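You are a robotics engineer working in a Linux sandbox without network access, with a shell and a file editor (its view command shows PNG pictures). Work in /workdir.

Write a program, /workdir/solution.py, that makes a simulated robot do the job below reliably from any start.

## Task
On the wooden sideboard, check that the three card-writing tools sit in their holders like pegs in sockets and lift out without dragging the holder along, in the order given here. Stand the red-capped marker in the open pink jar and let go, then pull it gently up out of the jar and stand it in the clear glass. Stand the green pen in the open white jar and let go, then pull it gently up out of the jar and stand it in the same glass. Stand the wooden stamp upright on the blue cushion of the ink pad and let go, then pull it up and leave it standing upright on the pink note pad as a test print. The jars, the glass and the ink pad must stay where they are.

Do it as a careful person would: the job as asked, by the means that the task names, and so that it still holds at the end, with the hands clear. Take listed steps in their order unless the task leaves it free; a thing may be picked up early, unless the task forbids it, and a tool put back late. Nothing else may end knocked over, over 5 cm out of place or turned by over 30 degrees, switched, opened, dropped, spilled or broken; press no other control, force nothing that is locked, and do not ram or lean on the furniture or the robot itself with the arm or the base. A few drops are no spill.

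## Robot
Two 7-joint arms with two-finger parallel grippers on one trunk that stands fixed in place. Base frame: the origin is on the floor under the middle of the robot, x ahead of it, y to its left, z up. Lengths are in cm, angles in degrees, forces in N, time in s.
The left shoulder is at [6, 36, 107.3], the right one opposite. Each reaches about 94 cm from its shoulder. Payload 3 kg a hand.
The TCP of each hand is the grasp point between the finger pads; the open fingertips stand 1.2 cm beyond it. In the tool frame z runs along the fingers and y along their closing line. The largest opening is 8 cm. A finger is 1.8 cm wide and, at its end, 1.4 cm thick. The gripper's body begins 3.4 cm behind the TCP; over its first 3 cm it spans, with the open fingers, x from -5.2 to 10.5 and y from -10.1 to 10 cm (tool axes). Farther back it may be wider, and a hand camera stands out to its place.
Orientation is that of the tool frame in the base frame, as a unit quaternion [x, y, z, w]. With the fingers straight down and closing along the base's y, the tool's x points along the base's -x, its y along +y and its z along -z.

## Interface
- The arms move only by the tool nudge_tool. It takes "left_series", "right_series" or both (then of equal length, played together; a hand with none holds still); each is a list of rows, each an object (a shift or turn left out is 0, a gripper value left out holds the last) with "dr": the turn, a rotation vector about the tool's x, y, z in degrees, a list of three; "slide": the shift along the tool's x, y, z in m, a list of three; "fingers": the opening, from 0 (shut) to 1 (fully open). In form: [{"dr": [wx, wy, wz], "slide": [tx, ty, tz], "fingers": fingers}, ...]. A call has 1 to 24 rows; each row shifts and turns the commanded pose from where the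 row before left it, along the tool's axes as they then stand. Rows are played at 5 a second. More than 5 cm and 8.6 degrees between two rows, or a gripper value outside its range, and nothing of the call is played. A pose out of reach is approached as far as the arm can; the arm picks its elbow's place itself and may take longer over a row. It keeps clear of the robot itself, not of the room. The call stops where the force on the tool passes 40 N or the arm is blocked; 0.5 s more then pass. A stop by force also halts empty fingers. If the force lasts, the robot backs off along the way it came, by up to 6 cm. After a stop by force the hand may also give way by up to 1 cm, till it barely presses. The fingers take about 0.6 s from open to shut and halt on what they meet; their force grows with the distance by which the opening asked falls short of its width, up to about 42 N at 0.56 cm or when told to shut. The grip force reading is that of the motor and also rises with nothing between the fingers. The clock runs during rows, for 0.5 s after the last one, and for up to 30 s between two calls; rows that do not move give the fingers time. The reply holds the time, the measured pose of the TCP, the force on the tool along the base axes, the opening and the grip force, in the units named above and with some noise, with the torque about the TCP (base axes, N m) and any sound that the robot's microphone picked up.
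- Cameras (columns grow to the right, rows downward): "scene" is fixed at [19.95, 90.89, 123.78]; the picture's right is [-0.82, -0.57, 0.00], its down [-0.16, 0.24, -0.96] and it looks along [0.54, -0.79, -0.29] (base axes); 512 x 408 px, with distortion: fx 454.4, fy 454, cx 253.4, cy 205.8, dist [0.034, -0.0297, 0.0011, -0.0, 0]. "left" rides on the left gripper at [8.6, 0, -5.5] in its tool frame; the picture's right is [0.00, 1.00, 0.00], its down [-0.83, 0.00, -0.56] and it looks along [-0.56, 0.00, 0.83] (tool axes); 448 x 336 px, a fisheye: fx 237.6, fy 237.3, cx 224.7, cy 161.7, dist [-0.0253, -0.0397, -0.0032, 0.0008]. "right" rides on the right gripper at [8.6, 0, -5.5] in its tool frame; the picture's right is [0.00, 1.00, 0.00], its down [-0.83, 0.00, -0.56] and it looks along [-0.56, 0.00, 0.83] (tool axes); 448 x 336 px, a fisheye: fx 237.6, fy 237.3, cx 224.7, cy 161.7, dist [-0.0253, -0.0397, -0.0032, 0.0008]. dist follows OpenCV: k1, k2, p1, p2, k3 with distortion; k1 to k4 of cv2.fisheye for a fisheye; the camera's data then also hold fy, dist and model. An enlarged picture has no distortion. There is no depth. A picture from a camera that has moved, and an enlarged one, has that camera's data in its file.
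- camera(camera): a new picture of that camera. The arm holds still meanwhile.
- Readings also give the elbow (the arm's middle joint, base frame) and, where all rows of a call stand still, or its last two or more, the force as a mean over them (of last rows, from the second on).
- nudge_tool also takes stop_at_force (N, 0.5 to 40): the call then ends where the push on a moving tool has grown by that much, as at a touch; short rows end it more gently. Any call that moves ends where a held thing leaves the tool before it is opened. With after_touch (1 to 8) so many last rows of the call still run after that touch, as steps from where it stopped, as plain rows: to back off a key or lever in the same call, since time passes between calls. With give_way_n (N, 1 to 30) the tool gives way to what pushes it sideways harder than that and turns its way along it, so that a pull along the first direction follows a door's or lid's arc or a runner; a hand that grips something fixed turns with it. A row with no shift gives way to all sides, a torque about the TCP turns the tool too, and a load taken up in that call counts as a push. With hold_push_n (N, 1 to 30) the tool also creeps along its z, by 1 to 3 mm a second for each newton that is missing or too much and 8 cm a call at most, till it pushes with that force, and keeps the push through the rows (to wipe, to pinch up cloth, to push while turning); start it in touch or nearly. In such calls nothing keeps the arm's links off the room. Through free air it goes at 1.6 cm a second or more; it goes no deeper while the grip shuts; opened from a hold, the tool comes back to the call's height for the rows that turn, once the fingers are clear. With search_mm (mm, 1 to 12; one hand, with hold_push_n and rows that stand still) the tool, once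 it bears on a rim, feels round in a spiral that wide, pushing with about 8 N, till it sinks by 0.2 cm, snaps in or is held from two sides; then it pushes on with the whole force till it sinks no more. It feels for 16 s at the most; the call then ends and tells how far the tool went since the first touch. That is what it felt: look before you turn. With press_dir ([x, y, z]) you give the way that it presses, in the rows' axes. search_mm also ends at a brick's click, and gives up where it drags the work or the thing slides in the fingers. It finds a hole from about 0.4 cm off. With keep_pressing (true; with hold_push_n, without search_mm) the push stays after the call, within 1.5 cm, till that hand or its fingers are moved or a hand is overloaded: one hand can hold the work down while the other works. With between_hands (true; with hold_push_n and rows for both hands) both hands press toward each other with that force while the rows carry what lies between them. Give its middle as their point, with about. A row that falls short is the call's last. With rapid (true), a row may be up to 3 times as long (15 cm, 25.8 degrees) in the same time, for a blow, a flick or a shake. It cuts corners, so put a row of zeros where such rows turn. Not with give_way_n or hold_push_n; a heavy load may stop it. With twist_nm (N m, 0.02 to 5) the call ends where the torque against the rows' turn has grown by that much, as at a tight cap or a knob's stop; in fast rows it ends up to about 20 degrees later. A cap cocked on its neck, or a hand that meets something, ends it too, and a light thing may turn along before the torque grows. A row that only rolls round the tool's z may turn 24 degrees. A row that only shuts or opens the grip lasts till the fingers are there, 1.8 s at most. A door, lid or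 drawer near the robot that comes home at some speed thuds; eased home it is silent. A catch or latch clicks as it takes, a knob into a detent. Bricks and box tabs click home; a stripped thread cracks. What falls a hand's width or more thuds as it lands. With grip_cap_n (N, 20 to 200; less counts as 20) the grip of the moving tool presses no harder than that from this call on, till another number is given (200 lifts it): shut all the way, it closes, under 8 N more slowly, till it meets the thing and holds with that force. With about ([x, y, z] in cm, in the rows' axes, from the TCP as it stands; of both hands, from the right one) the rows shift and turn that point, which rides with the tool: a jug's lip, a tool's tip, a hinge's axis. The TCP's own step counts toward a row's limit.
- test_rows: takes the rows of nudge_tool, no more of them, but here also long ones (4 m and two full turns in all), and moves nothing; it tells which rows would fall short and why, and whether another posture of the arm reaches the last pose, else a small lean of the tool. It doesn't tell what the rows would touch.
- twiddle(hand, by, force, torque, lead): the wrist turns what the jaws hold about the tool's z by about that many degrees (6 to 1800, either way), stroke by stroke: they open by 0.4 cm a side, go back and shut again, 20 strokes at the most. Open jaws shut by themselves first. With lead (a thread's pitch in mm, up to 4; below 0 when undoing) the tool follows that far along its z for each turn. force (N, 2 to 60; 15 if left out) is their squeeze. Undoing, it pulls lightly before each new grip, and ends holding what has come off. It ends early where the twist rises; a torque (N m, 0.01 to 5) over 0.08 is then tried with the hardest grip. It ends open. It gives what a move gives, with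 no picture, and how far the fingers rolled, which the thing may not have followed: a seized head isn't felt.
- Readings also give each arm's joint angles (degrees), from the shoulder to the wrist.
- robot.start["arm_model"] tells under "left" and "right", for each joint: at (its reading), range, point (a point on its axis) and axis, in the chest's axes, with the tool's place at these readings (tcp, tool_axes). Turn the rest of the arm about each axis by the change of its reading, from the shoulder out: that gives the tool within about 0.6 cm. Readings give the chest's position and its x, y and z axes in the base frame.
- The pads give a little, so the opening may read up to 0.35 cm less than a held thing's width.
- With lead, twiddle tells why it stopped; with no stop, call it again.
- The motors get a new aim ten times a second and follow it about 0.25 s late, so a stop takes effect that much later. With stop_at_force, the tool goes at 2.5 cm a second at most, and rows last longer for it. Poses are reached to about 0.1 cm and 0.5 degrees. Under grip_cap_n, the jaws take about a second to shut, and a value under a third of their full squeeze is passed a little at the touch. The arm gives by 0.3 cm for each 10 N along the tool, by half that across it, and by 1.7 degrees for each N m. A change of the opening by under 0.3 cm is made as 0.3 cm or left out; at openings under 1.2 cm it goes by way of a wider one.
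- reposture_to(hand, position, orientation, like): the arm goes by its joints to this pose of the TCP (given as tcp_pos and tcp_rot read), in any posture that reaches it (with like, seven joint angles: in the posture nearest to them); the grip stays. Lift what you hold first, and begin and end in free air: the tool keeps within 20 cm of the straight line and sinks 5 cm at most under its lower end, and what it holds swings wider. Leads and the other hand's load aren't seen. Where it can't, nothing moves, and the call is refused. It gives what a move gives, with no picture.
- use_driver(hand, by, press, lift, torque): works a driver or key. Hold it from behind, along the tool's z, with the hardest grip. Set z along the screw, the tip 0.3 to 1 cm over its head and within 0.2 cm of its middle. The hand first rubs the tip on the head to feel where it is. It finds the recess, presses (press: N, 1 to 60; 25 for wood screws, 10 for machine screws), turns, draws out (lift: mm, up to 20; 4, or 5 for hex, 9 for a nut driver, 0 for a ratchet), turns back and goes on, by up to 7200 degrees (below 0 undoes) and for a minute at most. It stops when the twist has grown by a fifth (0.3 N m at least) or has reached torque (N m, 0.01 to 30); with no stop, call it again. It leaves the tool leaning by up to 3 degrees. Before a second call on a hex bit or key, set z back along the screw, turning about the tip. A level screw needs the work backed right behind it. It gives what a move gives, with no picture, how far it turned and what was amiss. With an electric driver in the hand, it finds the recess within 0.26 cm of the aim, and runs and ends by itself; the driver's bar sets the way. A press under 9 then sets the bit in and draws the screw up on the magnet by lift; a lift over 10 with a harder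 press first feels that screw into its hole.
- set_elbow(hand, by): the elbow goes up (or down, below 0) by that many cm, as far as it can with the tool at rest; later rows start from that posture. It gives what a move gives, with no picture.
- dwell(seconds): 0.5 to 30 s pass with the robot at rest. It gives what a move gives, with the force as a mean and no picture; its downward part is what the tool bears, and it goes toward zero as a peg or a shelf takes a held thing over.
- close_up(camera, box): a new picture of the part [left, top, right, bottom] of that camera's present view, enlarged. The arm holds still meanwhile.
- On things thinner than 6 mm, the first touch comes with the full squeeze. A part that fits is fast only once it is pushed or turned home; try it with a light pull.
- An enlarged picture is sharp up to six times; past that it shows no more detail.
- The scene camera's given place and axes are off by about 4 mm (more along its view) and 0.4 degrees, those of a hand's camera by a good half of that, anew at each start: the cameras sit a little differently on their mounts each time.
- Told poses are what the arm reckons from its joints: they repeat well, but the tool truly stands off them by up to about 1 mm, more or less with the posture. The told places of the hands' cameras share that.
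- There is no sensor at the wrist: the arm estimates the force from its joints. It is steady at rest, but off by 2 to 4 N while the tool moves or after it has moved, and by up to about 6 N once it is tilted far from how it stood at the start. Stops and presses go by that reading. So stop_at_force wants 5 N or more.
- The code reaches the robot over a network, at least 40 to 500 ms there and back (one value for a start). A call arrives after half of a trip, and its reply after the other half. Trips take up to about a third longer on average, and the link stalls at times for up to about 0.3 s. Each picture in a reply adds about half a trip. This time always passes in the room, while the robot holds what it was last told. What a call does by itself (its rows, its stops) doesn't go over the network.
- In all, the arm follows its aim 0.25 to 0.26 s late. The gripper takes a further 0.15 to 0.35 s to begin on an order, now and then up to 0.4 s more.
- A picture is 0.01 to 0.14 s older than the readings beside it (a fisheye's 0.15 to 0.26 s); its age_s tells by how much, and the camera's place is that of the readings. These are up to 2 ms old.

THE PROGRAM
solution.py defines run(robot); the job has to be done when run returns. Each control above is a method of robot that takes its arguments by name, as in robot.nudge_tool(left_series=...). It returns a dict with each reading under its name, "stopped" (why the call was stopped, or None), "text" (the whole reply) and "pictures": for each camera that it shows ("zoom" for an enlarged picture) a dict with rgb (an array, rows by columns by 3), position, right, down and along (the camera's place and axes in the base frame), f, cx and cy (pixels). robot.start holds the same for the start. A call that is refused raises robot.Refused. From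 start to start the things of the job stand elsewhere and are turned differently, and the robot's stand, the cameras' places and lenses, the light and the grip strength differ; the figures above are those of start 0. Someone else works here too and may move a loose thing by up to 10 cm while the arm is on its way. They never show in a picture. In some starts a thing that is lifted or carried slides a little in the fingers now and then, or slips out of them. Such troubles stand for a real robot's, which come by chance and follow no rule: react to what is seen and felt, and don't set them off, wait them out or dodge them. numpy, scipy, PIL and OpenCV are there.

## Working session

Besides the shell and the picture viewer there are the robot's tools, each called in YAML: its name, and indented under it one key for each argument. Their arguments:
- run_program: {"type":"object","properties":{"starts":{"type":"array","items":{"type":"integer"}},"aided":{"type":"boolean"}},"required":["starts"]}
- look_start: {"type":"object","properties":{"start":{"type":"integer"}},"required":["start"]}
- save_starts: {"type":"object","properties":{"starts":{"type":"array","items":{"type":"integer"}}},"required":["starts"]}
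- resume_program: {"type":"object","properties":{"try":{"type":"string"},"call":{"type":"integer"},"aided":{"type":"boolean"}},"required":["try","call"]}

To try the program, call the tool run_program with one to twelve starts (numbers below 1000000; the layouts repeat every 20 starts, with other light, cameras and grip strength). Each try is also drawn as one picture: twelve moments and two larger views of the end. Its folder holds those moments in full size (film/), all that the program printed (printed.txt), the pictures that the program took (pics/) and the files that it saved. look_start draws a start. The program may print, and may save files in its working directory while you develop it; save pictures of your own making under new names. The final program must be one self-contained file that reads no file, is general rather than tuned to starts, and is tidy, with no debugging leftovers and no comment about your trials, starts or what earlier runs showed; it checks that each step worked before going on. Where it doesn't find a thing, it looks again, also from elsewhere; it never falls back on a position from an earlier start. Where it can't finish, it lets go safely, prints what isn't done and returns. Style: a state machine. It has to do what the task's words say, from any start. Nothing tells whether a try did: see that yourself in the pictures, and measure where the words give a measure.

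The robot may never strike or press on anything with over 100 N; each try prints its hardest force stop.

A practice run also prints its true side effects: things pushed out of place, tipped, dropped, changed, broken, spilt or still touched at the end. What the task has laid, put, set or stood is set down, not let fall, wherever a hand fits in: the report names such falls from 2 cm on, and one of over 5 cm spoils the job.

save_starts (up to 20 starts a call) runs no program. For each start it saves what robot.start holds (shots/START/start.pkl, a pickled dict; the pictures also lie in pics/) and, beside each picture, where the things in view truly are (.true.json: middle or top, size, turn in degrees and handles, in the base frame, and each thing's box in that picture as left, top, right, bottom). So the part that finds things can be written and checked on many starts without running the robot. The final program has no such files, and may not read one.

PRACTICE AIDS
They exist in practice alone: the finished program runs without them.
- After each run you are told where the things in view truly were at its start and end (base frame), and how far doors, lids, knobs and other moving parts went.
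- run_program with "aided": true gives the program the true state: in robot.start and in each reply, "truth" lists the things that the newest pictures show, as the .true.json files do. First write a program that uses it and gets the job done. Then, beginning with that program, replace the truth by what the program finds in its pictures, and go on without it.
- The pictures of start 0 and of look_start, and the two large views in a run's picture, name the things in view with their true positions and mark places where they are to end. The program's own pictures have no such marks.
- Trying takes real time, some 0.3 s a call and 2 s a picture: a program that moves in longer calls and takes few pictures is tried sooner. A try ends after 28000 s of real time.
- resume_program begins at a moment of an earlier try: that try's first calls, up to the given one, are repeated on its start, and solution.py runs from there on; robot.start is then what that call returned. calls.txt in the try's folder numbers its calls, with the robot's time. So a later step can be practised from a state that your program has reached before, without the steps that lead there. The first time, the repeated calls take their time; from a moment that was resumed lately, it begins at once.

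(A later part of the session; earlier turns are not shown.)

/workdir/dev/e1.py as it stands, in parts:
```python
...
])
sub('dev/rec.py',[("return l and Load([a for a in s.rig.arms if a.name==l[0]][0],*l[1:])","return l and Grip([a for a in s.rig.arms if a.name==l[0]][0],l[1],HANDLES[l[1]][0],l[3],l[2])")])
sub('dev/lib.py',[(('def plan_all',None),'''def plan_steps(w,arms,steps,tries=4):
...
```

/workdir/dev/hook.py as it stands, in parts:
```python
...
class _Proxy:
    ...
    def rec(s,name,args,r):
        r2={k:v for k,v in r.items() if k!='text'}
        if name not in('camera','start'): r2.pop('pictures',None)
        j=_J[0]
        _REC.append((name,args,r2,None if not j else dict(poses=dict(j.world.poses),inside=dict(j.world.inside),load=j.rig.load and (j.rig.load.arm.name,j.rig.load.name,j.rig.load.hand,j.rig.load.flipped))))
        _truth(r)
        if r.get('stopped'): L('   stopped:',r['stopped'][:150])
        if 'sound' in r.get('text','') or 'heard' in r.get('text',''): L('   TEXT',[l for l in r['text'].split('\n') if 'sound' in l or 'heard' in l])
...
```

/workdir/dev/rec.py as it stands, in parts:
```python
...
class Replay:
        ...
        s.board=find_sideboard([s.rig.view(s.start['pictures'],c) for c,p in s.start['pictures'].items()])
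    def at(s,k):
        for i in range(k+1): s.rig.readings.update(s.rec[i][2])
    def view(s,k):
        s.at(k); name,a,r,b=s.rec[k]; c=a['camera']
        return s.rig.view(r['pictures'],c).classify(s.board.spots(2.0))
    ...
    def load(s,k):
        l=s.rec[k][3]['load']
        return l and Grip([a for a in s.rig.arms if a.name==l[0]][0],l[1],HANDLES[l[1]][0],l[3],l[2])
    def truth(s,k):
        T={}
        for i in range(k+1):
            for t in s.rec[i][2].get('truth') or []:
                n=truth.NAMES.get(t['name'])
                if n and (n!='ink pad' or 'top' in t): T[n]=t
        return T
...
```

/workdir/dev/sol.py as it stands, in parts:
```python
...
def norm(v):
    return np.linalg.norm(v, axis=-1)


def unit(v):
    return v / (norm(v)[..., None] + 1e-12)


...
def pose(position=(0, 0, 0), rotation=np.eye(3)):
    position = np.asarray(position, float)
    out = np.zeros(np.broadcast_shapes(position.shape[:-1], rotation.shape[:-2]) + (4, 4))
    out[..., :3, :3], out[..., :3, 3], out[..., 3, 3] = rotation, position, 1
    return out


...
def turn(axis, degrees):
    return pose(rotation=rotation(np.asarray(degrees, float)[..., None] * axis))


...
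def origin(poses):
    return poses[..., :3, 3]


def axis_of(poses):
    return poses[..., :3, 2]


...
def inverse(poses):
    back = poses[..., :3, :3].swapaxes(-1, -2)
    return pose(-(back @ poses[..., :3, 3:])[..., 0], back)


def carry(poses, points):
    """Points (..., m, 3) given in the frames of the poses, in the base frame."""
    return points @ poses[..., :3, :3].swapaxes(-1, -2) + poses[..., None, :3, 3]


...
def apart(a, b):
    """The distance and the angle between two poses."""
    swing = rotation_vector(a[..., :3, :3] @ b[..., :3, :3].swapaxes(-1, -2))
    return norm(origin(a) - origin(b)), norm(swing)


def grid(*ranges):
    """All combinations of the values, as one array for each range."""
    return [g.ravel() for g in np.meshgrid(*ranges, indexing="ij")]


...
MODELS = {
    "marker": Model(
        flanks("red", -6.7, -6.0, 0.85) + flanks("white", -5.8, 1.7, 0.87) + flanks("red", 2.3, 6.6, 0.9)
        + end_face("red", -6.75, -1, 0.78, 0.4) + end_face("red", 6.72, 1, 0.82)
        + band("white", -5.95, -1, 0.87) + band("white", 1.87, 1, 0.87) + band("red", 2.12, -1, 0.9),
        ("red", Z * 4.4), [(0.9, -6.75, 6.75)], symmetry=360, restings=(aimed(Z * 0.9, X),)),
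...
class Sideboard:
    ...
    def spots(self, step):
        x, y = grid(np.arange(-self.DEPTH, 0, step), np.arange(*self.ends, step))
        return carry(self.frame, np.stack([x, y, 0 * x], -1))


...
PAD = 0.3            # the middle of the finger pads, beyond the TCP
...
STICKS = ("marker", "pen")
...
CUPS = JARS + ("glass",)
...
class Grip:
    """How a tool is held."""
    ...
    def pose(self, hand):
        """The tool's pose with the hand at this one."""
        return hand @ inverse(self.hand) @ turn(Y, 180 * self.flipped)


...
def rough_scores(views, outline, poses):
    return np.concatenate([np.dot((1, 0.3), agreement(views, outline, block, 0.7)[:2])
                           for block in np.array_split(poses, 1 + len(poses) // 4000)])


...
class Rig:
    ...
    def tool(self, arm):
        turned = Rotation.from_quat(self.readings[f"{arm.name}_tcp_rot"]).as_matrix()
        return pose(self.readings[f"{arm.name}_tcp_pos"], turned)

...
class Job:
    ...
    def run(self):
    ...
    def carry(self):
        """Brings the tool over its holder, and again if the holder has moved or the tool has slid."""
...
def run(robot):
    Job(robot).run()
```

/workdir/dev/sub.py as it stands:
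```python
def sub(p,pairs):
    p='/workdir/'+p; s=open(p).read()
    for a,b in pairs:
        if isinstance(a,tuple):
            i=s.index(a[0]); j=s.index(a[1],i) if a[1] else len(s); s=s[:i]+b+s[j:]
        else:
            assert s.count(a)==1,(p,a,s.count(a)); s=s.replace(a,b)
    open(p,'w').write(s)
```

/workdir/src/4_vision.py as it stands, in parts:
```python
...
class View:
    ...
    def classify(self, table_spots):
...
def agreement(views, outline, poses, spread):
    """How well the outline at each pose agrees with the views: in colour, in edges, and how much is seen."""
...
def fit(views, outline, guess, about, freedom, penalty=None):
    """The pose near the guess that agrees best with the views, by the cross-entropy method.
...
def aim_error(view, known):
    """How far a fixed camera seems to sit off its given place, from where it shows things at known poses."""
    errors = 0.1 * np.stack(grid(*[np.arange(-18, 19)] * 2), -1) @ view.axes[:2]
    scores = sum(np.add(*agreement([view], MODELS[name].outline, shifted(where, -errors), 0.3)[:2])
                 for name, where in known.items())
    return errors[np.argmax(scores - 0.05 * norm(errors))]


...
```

```bash
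cat /tmp/bash_jobs.1000/7ade3a66608c/stdout /tmp/bash_jobs.1000/7ade3a66608c/stderr; cd /workdir/dev; python3 - <<'E'
import pickle,numpy as np
A=pickle.load(open('r1.pkl','rb'))
for x in A:
    if x[1]=='as is' and (x[5]-x[4]>0.13 or x[8]>0.6): print(x[0],x[2],x[3],np.round(x[4:],2))
E
```

```text
marker as is 163 gain [-0.03  0.    0.04  0.21  0.43  0.46] e0 [0.2  0.37 0.59] e1 [0.38 1.06 1.86] ang [ 1.84  4.63  8.97 17.25]
marker real 4 gain [0.36 0.42 0.68 0.79 0.8  0.8 ] e0 [5.08 7.47 7.49] e1 [0.54 0.95 1.05] ang [1.11 4.05 4.88 5.09]
marker slide1.2 26 gain [0.04 0.23 0.39 0.58 0.65 0.67] e0 [1.19 1.39 1.48] e1 [0.43 1.06 1.75] ang [ 1.48  5.33  8.71 12.  ]
marker slide-2 26 gain [0.2  0.25 0.4  0.55 0.6  0.64] e0 [2.07 2.21 2.3 ] e1 [0.39 1.22 1.53] ang [ 1.59  4.32  9.65 14.68]
marker tilt10 28 gain [0.07 0.09 0.35 0.56 0.67 0.73] e0 [0.82 1.13 1.18] e1 [0.34 1.04 1.59] ang [ 9.02 12.44 13.17 13.41]
marker tilt-10 28 gain [0.06 0.2  0.49 0.67 0.7  0.7 ] e0 [0.81 0.97 1.14] e1 [0.31 0.87 1.28] ang [10.77 13.6  17.07 19.05]
marker tilt20 26 gain [0.01 0.28 0.61 0.8  0.88 0.93] e0 [1.59 1.85 1.93] e1 [0.58 1.15 2.15] ang [17.42 21.2  24.81 26.26]
marker tilt-20 29 gain [0.21 0.34 0.68 0.85 0.93 0.94] e0 [1.56 1.75 1.84] e1 [0.38 0.84 1.29] ang [20.32 22.9  26.06 28.38]
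pen as is 164 gain [-0.01  0.    0.06  0.33  0.5   0.54] e0 [0.26 0.47 0.75] e1 [0.51 1.24 3.07] ang [ 1.97 10.17 22.54 34.28]
pen slide1.2 27 gain [0.01 0.15 0.24 0.42 0.48 0.5 ] e0 [1.05 1.39 1.72] e1 [0.59 1.16 2.84] ang [ 2.49  4.01 17.04 30.02]
pen slide-2 29 gain [0.27 0.3  0.4  0.53 0.69 0.71] e0 [2.13 2.42 2.52] e1 [0.37 0.98 3.2 ] ang [ 2.41 12.41 14.16 15.41]
pen tilt10 27 gain [0.06 0.11 0.26 0.56 0.6  0.62] e0 [0.77 0.87 1.11] e1 [0.47 1.47 2.86] ang [ 9.93 15.94 36.82 40.74]
pen tilt-10 27 gain [0.02 0.09 0.32 0.55 0.69 0.81] e0 [0.88 1.05 1.17] e1 [0.6  1.14 1.42] ang [ 9.62 14.57 21.64 23.  ]
pen tilt20 26 gain [0.08 0.22 0.53 0.68 0.71 0.72] e0 [1.59 1.67 1.89] e1 [0.54 1.2  3.  ] ang [19.01 21.95 28.03 31.84]
pen tilt-20 25 gain [0.05 0.34 0.55 0.72 0.83 0.86] e0 [1.7  1.86 1.91] e1 [0.56 1.37 2.45] ang [21.15 24.68 38.72 45.39]
stamp as is 157 gain [-0.04  0.01  0.06  0.15  0.22  0.32] e0 [0.19 0.37 0.56] e1 [0.29 0.77 2.25] ang [ 3.51  7.16 13.63 20.36]
stamp real 6 gain [0.22 0.39 0.67 0.72 0.73 0.73] e0 [2.28 2.44 2.46] e1 [0.29 0.54 0.72] ang [5.66 7.45 8.14 8.32]
stamp slide1.2 26 gain [0.06 0.15 0.41 0.65 0.77 0.8 ] e0 [1.19 1.27 1.56] e1 [0.25 0.73 1.57] ang [ 4.33 10.36 16.38 19.93]
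stamp slide-2 28 gain [0.39 0.43 0.55 0.72 0.78 0.81] e0 [2.   2.08 2.09] e1 [0.29 0.54 1.23] ang [4.06 5.71 7.59 8.34]
stamp tilt10 26 gain [0.06 0.11 0.2  0.42 0.56 0.59] e0 [0.22 0.45 0.73] e1 [0.29 0.8  0.88] ang [10.11 12.47 13.54 13.63]
stamp tilt-10 25 gain [0.   0.07 0.22 0.41 0.54 0.57] e0 [0.41 0.62 2.21] e1 [0.38 0.76 2.49] ang [11.34 16.85 19.23 20.48]
stamp tilt20 27 gain [0.   0.19 0.43 0.57 0.63 0.63] e0 [0.58 0.81 2.26] e1 [0.25 0.71 2.53] ang [19.7  23.41 27.1  29.67]
stamp tilt-20 25 gain [0.12 0.26 0.37 0.52 0.58 0.61] e0 [0.65 0.87 1.1 ] e1 [0.29 0.71 0.84] ang [19.14 23.95 30.69 33.85]

real	10m3.319s
user	18m46.173s
sys	0m5.377s
marker 015_start60 69 [0.73 0.94 1.17 2.71 0.18 1.2 ]
marker 015_start60 74 [0.62 0.93 0.93 2.52 0.16 1.01]
pen 015_start60 107 [ 0.51  0.85  1.51 12.96  0.25  1.41]
pen 015_start60 138 [0.72 1.02 0.95 6.07 0.17 0.82]
pen 015_start60 143 [0.62 0.86 0.76 2.74 0.29 0.64]
stamp 015_start60 197 [0.62 0.77 0.29 7.91 0.32 0.11]
stamp 015_start60 202 [0.57 0.74 0.49 5.79 0.34 0.75]
marker 015_start61 25 [0.67 0.89 1.5  4.03 0.22 1.61]
pen 015_start61 85 [ 0.65  0.79  2.09 22.79  0.37  1.91]
pen 015_start61 109 [ 0.49  0.78  1.91 19.65  0.57  1.97]
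pen 015_start61 114 [ 0.56  0.82  2.15 16.47  0.44  2.18]
pen 015_start61 119 [ 0.63  0.8   2.72 22.99  0.58  2.65]
pen 015_start61 128 [ 0.63  0.7   3.11 33.24  0.62  3.07]
stamp 015_start61 184 [0.38 0.6  1.93 5.85 2.21 0.32]
stamp 015_start61 189 [0.2  0.76 2.4  2.8  2.21 0.72]
marker 015_start62 26 [0.97 1.13 0.53 3.92 0.42 0.21]
marker 015_start63 57 [0.77 0.92 0.66 2.58 0.14 0.58]
pen 015_start63 89 [ 0.6   0.92  0.69 13.11  0.1   0.72]
pen 015_start63 116 [0.6  1.   1.34 0.53 0.23 1.31]
pen 015_start63 121 [0.69 1.1  1.09 2.5  0.17 1.09]
stamp 015_start63 179 [0.8  1.03 0.36 9.78 0.12 0.25]
stamp 015_start65 162 [0.8  0.96 0.64 3.75 0.24 0.48]
stamp 015_start65 188 [0.81 0.95 0.71 4.21 0.1  0.74]
stamp 015_start66 178 [0.5  0.64 0.85 3.86 0.16 0.71]
marker 015_start67 22 [0.14 0.92 7.54 5.09 7.49 0.37]
marker 015_start67 28 [0.16 0.96 6.46 0.41 7.43 1.05]
marker 015_start67 54 [0.79 0.99 0.96 2.78 0.16 0.97]
marker 015_start67 77 [0.81 0.98 0.7  2.92 0.2  0.89]
marker 015_start67 82 [0.64 1.11 1.26 0.5  0.41 1.07]
pen 015_start67 113 [0.87 1.03 0.74 3.2  0.52 0.74]
pen 015_start67 141 [ 0.57  0.77  2.65 34.28  0.2   2.84]
pen 015_start67 146 [0.7  0.97 1.03 3.44 0.26 1.22]
marker 015_start70 26 [0.68 0.82 0.78 4.57 0.06 0.74]
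stamp 015_start70 156 [0.74 0.87 0.56 2.94 0.29 0.62]
stamp 015_start70 183 [0.86 1.05 0.51 2.15 0.1  0.58]
marker 015_start71 26 [0.78 1.01 0.48 5.81 0.22 0.61]
marker 015_start71 53 [0.66 1.09 0.95 5.64 0.59 0.51]
marker 015_start71 58 [0.59 1.01 0.93 4.29 0.59 0.45]
pen 015_start71 115 [0.91 1.12 1.43 3.44 0.22 1.22]
stamp 015_start71 145 [0.66 0.81 0.76 3.23 0.2  0.8 ]
pen 016_start72 116 [0.66 0.92 0.56 1.57 0.55 0.58]
pen 016_start72 121 [0.64 1.04 0.65 1.44 0.52 0.54]
stamp 016_start72 176 [0.55 0.71 0.87 5.43 0.28 0.64]
pen 016_start73 88 [0.93 1.12 1.07 5.13 0.24 1.24]
pen 016_start74 87 [0.88 1.09 0.73 2.43 0.13 0.79]
pen 016_start74 113 [0.6  1.13 1.52 2.55 0.33 1.21]
pen 016_start74 118 [0.73 0.99 1.12 3.99 0.4  0.98]
stamp 016_start74 143 [0.18 0.89 2.25 6.58 2.3  0.25]
stamp 016_start74 148 [0.19 0.92 2.24 8.32 2.26 0.13]
marker 016_start75 42 [0.87 1.   0.89 5.74 0.45 1.28]
marker 016_start75 69 [0.66 0.9  1.17 4.54 0.21 1.21]
marker 016_start75 74 [0.67 0.99 0.96 4.98 0.22 0.94]
pen 016_start75 108 [0.71 0.94 1.05 6.7  0.27 1.04]
pen 016_start75 134 [ 0.64  0.83  2.21 11.68  0.5   2.45]
pen 016_start75 139 [0.7  0.98 0.9  0.5  0.36 1.19]
stamp 016_start75 181 [0.2  0.91 2.38 2.81 2.46 0.35]
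stamp 016_start75 186 [0.22 0.84 2.44 5.46 2.42 0.19]
marker 016_start76 69 [0.74 1.31 2.33 1.63 2.64 0.7 ]
marker 016_start76 75 [0.72 1.08 3.03 0.59 2.73 0.32]
marker 016_start77 26 [0.91 1.06 0.69 1.86 0.29 0.49]
stamp 016_start77 182 [0.58 0.74 0.86 6.86 0.13 0.82]
pen 016_start78 123 [0.97 1.14 0.92 3.38 0.37 1.28]
stamp 016_start79 148 [0.7  0.85 0.43 3.8  0.46 0.11]
stamp 016_start79 153 [0.62 0.83 0.61 7.14 0.39 0.22]
stamp 016_start80 192 [ 0.89  1.08  0.97 20.11  0.38  1.  ]
stamp 016_start80 202 [ 0.67  0.86  0.7  20.36  0.4   0.88]
stamp 016_start80 207 [0.74 0.96 0.58 5.67 0.4  0.28]
stamp 016_start80 212 [0.61 0.86 0.58 4.   0.32 0.31]
marker 016_start81 51 [0.84 1.15 0.91 2.17 0.33 0.95]
marker 016_start81 56 [0.71 1.16 1.32 3.34 0.3  1.41]
pen 016_start81 110 [ 0.68  0.86  1.6  21.84  0.22  1.61]
pen 016_start81 115 [0.64 1.08 1.07 0.74 0.2  1.04]
marker 016_start85 55 [0.37 0.62 1.39 3.52 0.41 1.17]
pen 016_start85 120 [0.83 1.02 0.8  1.78 0.14 0.69]
stamp 016_start85 178 [0.85 1.   0.38 5.99 0.16 0.5 ]
pen 017_start73 154 [0.78 1.15 0.86 1.   0.41 0.85]
marker 017_start76 55 [1.09 1.26 0.57 0.81 0.23 0.42]
pen 017_start76 120 [0.75 0.95 1.08 2.76 0.48 0.69]
pen 017_start76 125 [0.74 0.93 0.94 2.11 0.43 0.56]
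marker 017_start82 27 [0.71 0.92 0.8  8.59 0.14 0.86]
marker 017_start82 51 [0.87 1.04 0.7  4.45 0.13 0.59]
pen 017_start82 89 [0.73 1.07 0.8  0.58 0.15 0.74]
pen 017_start82 123 [0.7  1.12 1.43 2.2  0.38 1.12]
pen 017_start83 90 [0.89 1.18 0.96 1.83 0.13 0.96]
pen 017_start83 115 [ 0.75  0.96  1.3  10.31  0.24  1.09]
pen 017_start83 120 [0.96 1.09 0.67 1.99 0.2  0.86]
pen 017_start84 121 [0.88 1.03 0.92 0.59 0.09 0.92]
stamp 017_start84 187 [0.83 0.98 0.6  1.26 0.3  0.38]
pen 017_start87 117 [0.81 1.01 0.71 5.59 0.75 0.14]
pen 017_start87 122 [0.69 1.01 0.91 5.15 0.68 0.25]
marker 017_start88 26 [0.85 0.99 0.53 3.65 0.1  0.43]
marker 017_start88 52 [0.76 1.18 1.5  6.78 0.22 1.37]
marker 017_start88 57 [0.73 1.17 0.89 5.23 0.15 0.83]
pen 017_start88 91 [0.61 0.97 1.25 6.67 0.06 1.24]
pen 017_start88 116 [0.63 1.15 1.33 2.38 0.33 1.05]
pen 017_start88 121 [0.74 1.1  0.97 1.77 0.32 0.72]
stamp 017_start88 156 [0.62 0.94 1.54 3.26 0.12 1.54]
stamp 017_start88 182 [0.67 0.83 1.17 0.98 0.21 1.12]
marker 017_start89 35 [0.79 0.94 0.71 2.92 0.36 0.72]
pen 017_start90 119 [0.97 1.2  0.59 0.88 0.36 0.24]
pen 017_start90 124 [0.96 1.1  0.6  0.19 0.37 0.26]
stamp 017_start90 179 [0.65 0.86 0.47 9.69 0.1  0.44]
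marker 017_start91 20 [0.98 1.13 0.5  5.63 0.23 0.58]
stamp 017_start91 151 [0.64 0.79 0.8  3.06 0.13 0.83]
stamp 017_start91 172 [0.71 0.87 0.88 3.19 0.39 0.74]
stamp 017_start91 176 [0.73 0.87 0.76 4.66 0.52 0.65]
marker 019_start101 24 [ 0.52  0.72  1.67 13.4   0.05  1.65]
marker 019_start101 32 [ 0.56  0.81  1.87 17.25  0.12  1.86]
marker 019_start101 41 [ 0.58  0.77  1.5  14.79  0.09  1.51]
marker 019_start101 68 [0.76 0.91 1.46 9.09 0.21 1.26]
marker 019_start101 73 [0.86 1.06 1.   2.84 0.21 0.81]
pen 019_start101 106 [0.61 1.1  1.23 3.31 0.44 1.43]
pen 019_start101 133 [ 0.57  1.07  3.11 12.45  0.45  2.75]
pen 019_start101 138 [0.96 1.24 0.89 1.3  0.42 0.69]
pen 019_start101 146 [0.85 1.23 0.83 1.31 0.41 0.68]
pen 019_start101 155 [0.68 1.23 0.85 1.44 0.38 0.68]
marker 019_start103 51 [0.93 1.12 0.49 0.91 0.13 0.42]
pen 019_start103 89 [0.59 0.97 1.1  2.33 0.41 1.12]
pen 019_start103 113 [0.7  0.9  0.61 3.61 0.11 0.69]
pen 019_start103 118 [0.81 0.99 0.72 2.85 0.1  0.69]
```

```bash
cd /workdir/dev; export OMP_NUM_THREADS=1
sed -n '/^def fit/,/^def [a-z_]*(/p;/^def aim_error/,/^$/p' ../src/4_vision.py
python3 - <<'E'
from sub import sub
sub('dev/rec.py',[("""    def at(s,k):
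""","""        s.at(0); v=s.rig.view(s.start['pictures'],'scene').classify(s.board.spots(2.0))
        import re
        k=int(re.search(r'c(\\d+)\\s+CHOOSE',open(f'/workdir/runs/{run}/log.txt').read()).group(1))+1
        s.rig.camera_errors['scene']=aim_error(v,{c:s.rec[k][3]['poses'][c] for c in CUPS})
    def at(s,k):
""")])
E
cat > r1.py <<'E'
from rec import *
import os,re,sol
def parts(views,load,hand):
    outline, believed = MODELS[load.name].outline, load.pose(hand)
    along = axis_of(believed @ load.handle.frames[0])
    across = unit(np.cross(hand[:3, 1], along))
    pinch = pose(origin(hand) + PAD * axis_of(hand), np.column_stack([across, np.cross(along, across), along]))
    reach = 10 if load.name in STICKS else 3
    def settled(slides, tilts, freedom):
        slides, tilts = grid(slides, tilts)
        guesses = pinch @ turn(Y, tilts) @ pose(np.outer(slides, Z)) @ inverse(pinch) @ believed
        guess = guesses[np.argmax(rough_scores(views, outline, guesses) - 0.03 * np.abs(slides) - 0.003 * np.abs(tilts))]
        best = fit(views, outline, guess, pinch, freedom)
        seen = inverse(best @ turn(Y, 180 * load.flipped)) @ hand
        return np.dot((1, 0.5), agreement(views, outline, best[None], 0.15)[:2])[0], best, *apart(seen, load.hand)
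    slides=np.arange(-reach, reach+0.1, 0.5)
    return (settled([0],[0],[0.06, 0.06, 0.1, 0.4, 0.5, 0.5]), settled(slides,[0],[0.12, 0.06, 0.4, 0.4, 0.5, 0.5]),
            settled(slides,np.arange(-48,49,4),[0.25, 0.06, 0.5, 0.6, 4, 0] if load.name in STICKS else [0.25, 0.06, 0.4, 2.5, 4, 4]))
def centre(n,P): return origin(P) if n!='stamp' else carry(P,np.array([[0,0,3.85]]))[0]
def cases(run):
    R=Replay(run); L=open(f'/workdir/runs/{run}/log.txt').read(); load=None
    for m in re.finditer(r"c(\d+)\s+(LIFT|in hand)",L):
        k=int(m.group(1))
        if m.group(2)=='LIFT': load=R.load(k+1); continue
        views=[R.view(k-1),R.view(k)]; hand=R.rig.tool(load.arm)
        yield k,views,load,hand,R.truth(k)[load.name]
def pinch_of(load,hand):
    along = axis_of(load.pose(hand) @ load.handle.frames[0]); across = unit(np.cross(hand[:3, 1], along))
    return pose(origin(hand) + PAD * axis_of(hand), np.column_stack([across, np.cross(along, across), along]))
KINDS=[('slide1.5',pose(1.5*Z)),('slide2.3',pose(2.3*Z)),('slide-2.3',pose(-2.3*Z)),('tilt-25',turn(Y,-25)),('tilt25',turn(Y,25))]
def one(run):
    out=[]
    for i,(k,views,load,hand,t) in enumerate(cases(run)):
        n=load.name; B=load.pose(hand); c=np.array(t['centre']); e0=norm(centre(n,B)-c)
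        f=lambda l:[(s,d,a,norm(centre(n,P)-c)) for s,P,d,a in parts(views,l,hand)]
        out.append((n,'as is' if e0<1 else 'real',run,k,e0,f(load)))
        if e0<0.6:
            kind,M=KINDS[(i+int(run[9:]))%5]; pinch=pinch_of(load,hand)
            B2=pinch@M@inverse(pinch)@B
            out.append((n,kind,run,k,norm(centre(n,B2)-c),f(Grip(load.arm,n,load.handle,load.flipped,inverse(B2@turn(Y,180*load.flipped))@hand))))
    return out
if __name__=='__main__':
    from multiprocessing import Pool
    cv2.setNumThreads(1)
    runs=[os.path.basename(d) for d in sorted(glob.glob('/workdir/runs/01[5679]_*'))]
    A=sum(Pool(2).map(one,runs,1),[]); pickle.dump(A,open('r1.pkl','wb'))
E
cat > r2.py <<'E'
import pickle,numpy as np
A=pickle.load(open('r1.pkl','rb'))
P=lambda v,q=(0,10,50,90,98,100):np.percentile(v,q).round(2)
for n in ('marker','pen','stamp'):
    for kind in ('as is','real','slide1.5','slide2.3','slide-2.3','tilt25','tilt-25'):
        v=np.array([x[5] for x in A if x[0]==n and x[1]==kind])
        if not len(v): continue
        q=(50,90,98,100) if kind=='as is' else (0,10,50,100)
        print(n,kind,len(v),'SLID gain',P(v[:,1,0]-v[:,0,0],q),'d',P(v[:,1,1],q),'e',P(v[:,1,3],(50,90,100)),'SWUNG gain',P(v[:,2,0]-v[:,1,0],q),'a',P(v[:,2,2],q).round(),'e',P(v[:,2,3],(50,90,100)))
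E
time python3 r1.py; python3 r2.py
```

```text
def fit(views, outline, guess, about, freedom, penalty=None):
    """The pose near the guess that agrees best with the views, by the cross-entropy method.

    freedom holds the likely shifts along and turns about the axes of the frame about.
    """
    freedom = np.asarray(freedom, float)
    mean, scatter = np.zeros(6), np.eye(6)

    def moved(steps):
        steps = steps * freedom
        return about @ pose(steps[..., :3], rotation(steps[..., 3:])) @ inverse(about) @ guess

    for spread in np.maximum(0.7 * freedom[:3].max() * 0.85 ** np.arange(14), 0.1):
        steps = mean + RANDOM.standard_normal((240, 6)) @ scatter.T
        poses = moved(steps)
        colour, edges, _ = agreement(views, outline, poses, spread)
        score = colour + 0.7 * edges - 0.004 * (steps ** 2 * (freedom > 0)).sum(1)
        best = steps[np.argsort((penalty(poses) if penalty else 0) - score)[:24]]
        covariance = 0.7 * np.cov(best.T) + 0.3 * scatter @ scatter.T
        mean, scatter = best.mean(0), np.linalg.cholesky(covariance + 1e-6 * np.eye(6))
    return moved(mean)


def mount_error(view, hand, opening):
def aim_error(view, known):
    """How far a fixed camera seems to sit off its given place, from where it shows things at known poses."""
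    errors = 0.1 * np.stack(grid(*[np.arange(-18, 19)] * 2), -1) @ view.axes[:2]
    scores = sum(np.add(*agreement([view], MODELS[name].outline, shifted(where, -errors), 0.3)[:2])
                 for name, where in known.items())
    return errors[np.argmax(scores - 0.05 * norm(errors))]

marker as is 163 SLID gain [0.   0.03 0.06 0.15] d [0.17 0.31 0.46 0.58] e [0.24 0.36 0.54] SWUNG gain [0.01 0.04 0.09 0.12] a [1. 3. 6. 7.] e [0.25 0.4  1.27]
marker real 4 SLID gain [0.42 0.44 0.74 1.01] d [2.63 2.72 5.21 7.62] e [0.29 0.33 0.33] SWUNG gain [0.   0.   0.   0.01] a [1. 1. 1. 2.] e [0.3  0.33 0.33]
marker slide1.5 32 SLID gain [0.19 0.32 0.4  0.6 ] d [1.33 1.37 1.56 1.91] e [0.27 0.38 0.41] SWUNG gain [-0.   -0.    0.01  0.06] a [0. 0. 1. 6.] e [0.31 0.42 0.5 ]
marker slide2.3 36 SLID gain [0.32 0.34 0.44 0.7 ] d [2.13 2.26 2.33 2.6 ] e [0.21 0.28 0.37] SWUNG gain [-0.02 -0.01  0.01  0.07] a [0. 1. 1. 4.] e [0.21 0.3  0.38]
marker slide-2.3 31 SLID gain [0.36 0.4  0.5  0.67] d [1.96 2.08 2.28 2.52] e [0.26 0.38 0.47] SWUNG gain [-0.01 -0.    0.    0.12] a [0. 0. 1. 7.] e [0.28 0.42 0.56]
marker tilt25 31 SLID gain [0.01 0.02 0.08 0.25] d [0.21 0.34 0.6  1.63] e [1.93 2.34 2.52] SWUNG gain [0.16 0.39 0.71 0.89] a [16. 22. 24. 28.] e [0.25 0.41 0.85]
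marker tilt-25 33 SLID gain [-0.02  0.    0.06  0.23] d [0.1  0.14 0.46 5.06] e [1.8  2.68 5.85] SWUNG gain [0.22 0.4  0.81 1.04] a [21. 24. 25. 33.] e [0.26 0.33 0.68]
pen as is 164 SLID gain [0.01 0.08 0.13 0.15] d [0.28 0.61 0.76 1.72] e [0.33 0.54 1.59] SWUNG gain [0.01 0.05 0.08 0.09] a [ 2.  5.  9. 15.] e [0.33 0.64 1.41]
pen slide1.5 35 SLID gain [0.08 0.12 0.24 0.39] d [1.   1.3  1.54 2.13] e [0.34 0.46 0.59] SWUNG gain [-0.17 -0.    0.01  0.08] a [ 0.  1.  2. 24.] e [0.35 0.6  2.26]
pen slide2.3 31 SLID gain [0.02 0.18 0.32 0.45] d [0.47 2.17 2.43 3.08] e [0.33 0.57 1.35] SWUNG gain [-0.17  0.    0.02  0.08] a [ 1.  1.  3. 11.] e [0.32 0.74 4.48]
pen slide-2.3 35 SLID gain [0.27 0.34 0.42 0.58] d [1.48 1.7  2.21 2.75] e [0.32 0.5  0.92] SWUNG gain [-0.11 -0.    0.01  0.09] a [ 0.  1.  2. 11.] e [0.31 0.71 1.09]
pen tilt25 30 SLID gain [-0.    0.01  0.1   0.23] d [0.11 0.3  0.72 4.44] e [1.9  2.39 3.98] SWUNG gain [-0.    0.12  0.54  0.72] a [ 1. 10. 24. 30.] e [0.34 1.   2.46]
pen tilt-25 30 SLID gain [-0.02  0.    0.07  0.28] d [0.13 0.27 1.42 4.9 ] e [2.16 4.32 6.02] SWUNG gain [0.25 0.38 0.62 0.81] a [22. 23. 25. 30.] e [0.34 0.64 1.33]
stamp as is 157 SLID gain [0.01 0.09 0.12 0.16] d [0.24 0.46 0.71 2.46] e [0.2  0.45 2.25] SWUNG gain [0.03 0.1  0.15 0.23] a [ 4.  8. 12. 21.] e [0.25 0.58 2.25]
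stamp real 6 SLID gain [0.51 0.53 0.59 0.71] d [2.08 2.14 2.45 2.62] e [0.22 0.48 0.58] SWUNG gain [0.01 0.02 0.06 0.11] a [3. 4. 5. 6.] e [0.26 0.47 0.54]
stamp slide1.5 29 SLID gain [0.   0.2  0.46 0.87] d [0.   1.19 1.46 1.9 ] e [0.24 0.43 2.92] SWUNG gain [-0.07 -0.    0.04  0.15] a [ 0.  2.  4. 12.] e [0.27 0.6  2.92]
stamp slide2.3 34 SLID gain [0.38 0.45 0.61 0.98] d [1.79 1.98 2.22 2.59] e [0.19 0.44 0.58] SWUNG gain [-0.02 -0.    0.02  0.22] a [ 1.  1.  3. 21.] e [0.22 0.45 0.98]
stamp slide-2.3 31 SLID gain [0.43 0.52 0.66 0.91] d [2.09 2.2  2.33 2.95] e [0.19 0.38 0.62] SWUNG gain [-0.03 -0.01  0.03  0.1 ] a [ 1.  2.  3. 14.] e [0.2  0.4  0.78]
stamp tilt25 32 SLID gain [-0.   -0.    0.05  0.38] d [0.04 0.15 0.47 1.77] e [0.72 1.27 2.67] SWUNG gain [0.   0.18 0.35 0.63] a [ 0. 16. 25. 33.] e [0.31 0.61 2.67]
stamp tilt-25 31 SLID gain [-0.03 -0.01  0.02  0.17] d [0.06 0.11 0.33 2.26] e [0.79 1.61 2.65] SWUNG gain [0.12 0.26 0.43 0.71] a [11. 21. 25. 37.] e [0.23 0.57 1.66]
real	9m3.558s
user	17m6.361s
sys	0m6.812s
```

```bash
cd /workdir/dev; python3 - <<'E'
import pickle,numpy as np
A=pickle.load(open('r1.pkl','rb'))
for x in A:
    v=np.array(x[5])
    if x[1]=='as is' and (v[1,1]>0.75 or v[2,2]>11): print(x[0],x[2],x[3],round(x[4],2),v.round(2).tolist())
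def decide(v,g1,d1,g2,a2):
    if v[2,0]>max(0.6,v[1,0]+g2,v[0,0]+g2) and v[2,2]>a2: return 2
    if v[1,0]>max(0.6,v[0,0]+g1) and v[1,1]>d1: return 1
    return 0
for th in ((0.12,1.0,0.15,12),(0.15,1.0,0.2,14),(0.15,1.0,0.15,14)):
    print(th)
    for n in ('marker','pen','stamp'):
        print(' ',n,{k:np.bincount([decide(np.array(x[5]),*th) for x in A if x[0]==n and x[1]==k],minlength=3).tolist() for k in ('as is','real','slide1.5','slide2.3','slide-2.3','tilt25','tilt-25') if any(x[0]==n and x[1]==k for x in A)})
E
```

```text
pen 015_start65 131 0.52 [[0.7, 0.18, 0.62, 0.34], [0.84, 0.82, 0.28, 0.34], [0.81, 0.56, 14.62, 1.36]]
pen 015_start65 136 0.52 [[0.86, 0.24, 0.4, 0.39], [0.98, 0.94, 0.69, 0.55], [1.02, 1.37, 2.35, 0.88]]
pen 015_start71 85 0.2 [[1.09, 0.09, 0.68, 0.19], [1.11, 1.72, 0.23, 1.59], [1.1, 1.75, 9.85, 1.41]]
stamp 015_start71 145 0.2 [[0.74, 0.42, 0.67, 0.31], [0.84, 0.83, 0.34, 0.81], [0.92, 0.87, 5.13, 0.62]]
pen 016_start72 87 0.39 [[1.07, 0.14, 0.93, 0.38], [1.12, 0.28, 0.65, 0.5], [0.94, 0.3, 12.67, 1.34]]
pen 016_start72 121 0.52 [[0.98, 0.42, 0.7, 0.26], [1.07, 0.77, 0.5, 0.34], [1.07, 0.78, 1.71, 0.33]]
stamp 016_start77 150 0.27 [[0.63, 0.05, 0.32, 0.24], [0.63, 0.17, 0.33, 0.1], [0.72, 0.12, 11.38, 0.09]]
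stamp 016_start80 164 0.18 [[0.0, 2.46, 0.0, 2.21], [0.0, 2.46, 0.0, 2.21], [0.0, 2.46, 0.0, 2.21]]
stamp 016_start80 167 0.17 [[0.0, 2.46, 0.0, 2.25], [0.0, 2.46, 0.0, 2.25], [0.0, 2.46, 0.0, 2.25]]
stamp 016_start80 192 0.38 [[0.82, 0.17, 0.34, 0.24], [0.84, 0.24, 0.24, 0.2], [1.07, 0.36, 20.78, 0.98]]
stamp 016_start80 202 0.4 [[0.73, 0.07, 0.67, 0.4], [0.73, 0.18, 0.61, 0.51], [0.9, 1.06, 19.85, 1.27]]
stamp 019_start103 173 0.17 [[0.69, 0.07, 0.4, 0.2], [0.69, 0.2, 0.32, 0.23], [0.81, 0.43, 12.51, 0.57]]
stamp 019_start103 178 0.15 [[0.61, 0.11, 0.49, 0.1], [0.62, 0.23, 0.25, 0.15], [0.76, 0.46, 16.5, 0.59]]
stamp 019_start103 183 0.22 [[0.58, 0.1, 0.2, 0.26], [0.59, 0.23, 0.1, 0.32], [0.64, 0.82, 11.16, 0.9]]
(0.12, 1.0, 0.15, 12)
  marker {'as is': [163, 0, 0], 'real': [0, 4, 0], 'slide1.5': [0, 32, 0], 'slide2.3': [0, 36, 0], 'slide-2.3': [0, 31, 0], 'tilt25': [0, 0, 31], 'tilt-25': [0, 0, 33]}
  pen {'as is': [164, 0, 0], 'slide1.5': [5, 30, 0], 'slide2.3': [1, 30, 0], 'slide-2.3': [0, 35, 0], 'tilt25': [4, 1, 25], 'tilt-25': [0, 0, 30]}
  stamp {'as is': [155, 0, 2], 'real': [0, 6, 0], 'slide1.5': [3, 26, 0], 'slide2.3': [0, 33, 1], 'slide-2.3': [0, 31, 0], 'tilt25': [3, 0, 29], 'tilt-25': [1, 0, 30]}
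(0.15, 1.0, 0.2, 14)
  marker {'as is': [163, 0, 0], 'real': [0, 4, 0], 'slide1.5': [0, 32, 0], 'slide2.3': [0, 36, 0], 'slide-2.3': [0, 31, 0], 'tilt25': [1, 0, 30], 'tilt-25': [0, 0, 33]}
  pen {'as is': [164, 0, 0], 'slide1.5': [7, 28, 0], 'slide2.3': [2, 29, 0], 'slide-2.3': [0, 35, 0], 'tilt25': [4, 1, 25], 'tilt-25': [0, 0, 30]}
  stamp {'as is': [156, 0, 1], 'real': [0, 6, 0], 'slide1.5': [3, 26, 0], 'slide2.3': [0, 33, 1], 'slide-2.3': [0, 31, 0], 'tilt25': [6, 1, 25], 'tilt-25': [2, 0, 29]}
(0.15, 1.0, 0.15, 14)
  marker {'as is': [163, 0, 0], 'real': [0, 4, 0], 'slide1.5': [0, 32, 0], 'slide2.3': [0, 36, 0], 'slide-2.3': [0, 31, 0], 'tilt25': [0, 0, 31], 'tilt-25': [0, 0, 33]}
  pen {'as is': [164, 0, 0], 'slide1.5': [7, 28, 0], 'slide2.3': [2, 29, 0], 'slide-2.3': [0, 35, 0], 'tilt25': [4, 1, 25], 'tilt-25': [0, 0, 30]}
  stamp {'as is': [155, 0, 2], 'real': [0, 6, 0], 'slide1.5': [3, 26, 0], 'slide2.3': [0, 33, 1], 'slide-2.3': [0, 31, 0], 'tilt25': [3, 1, 28], 'tilt-25': [1, 0, 30]}
```

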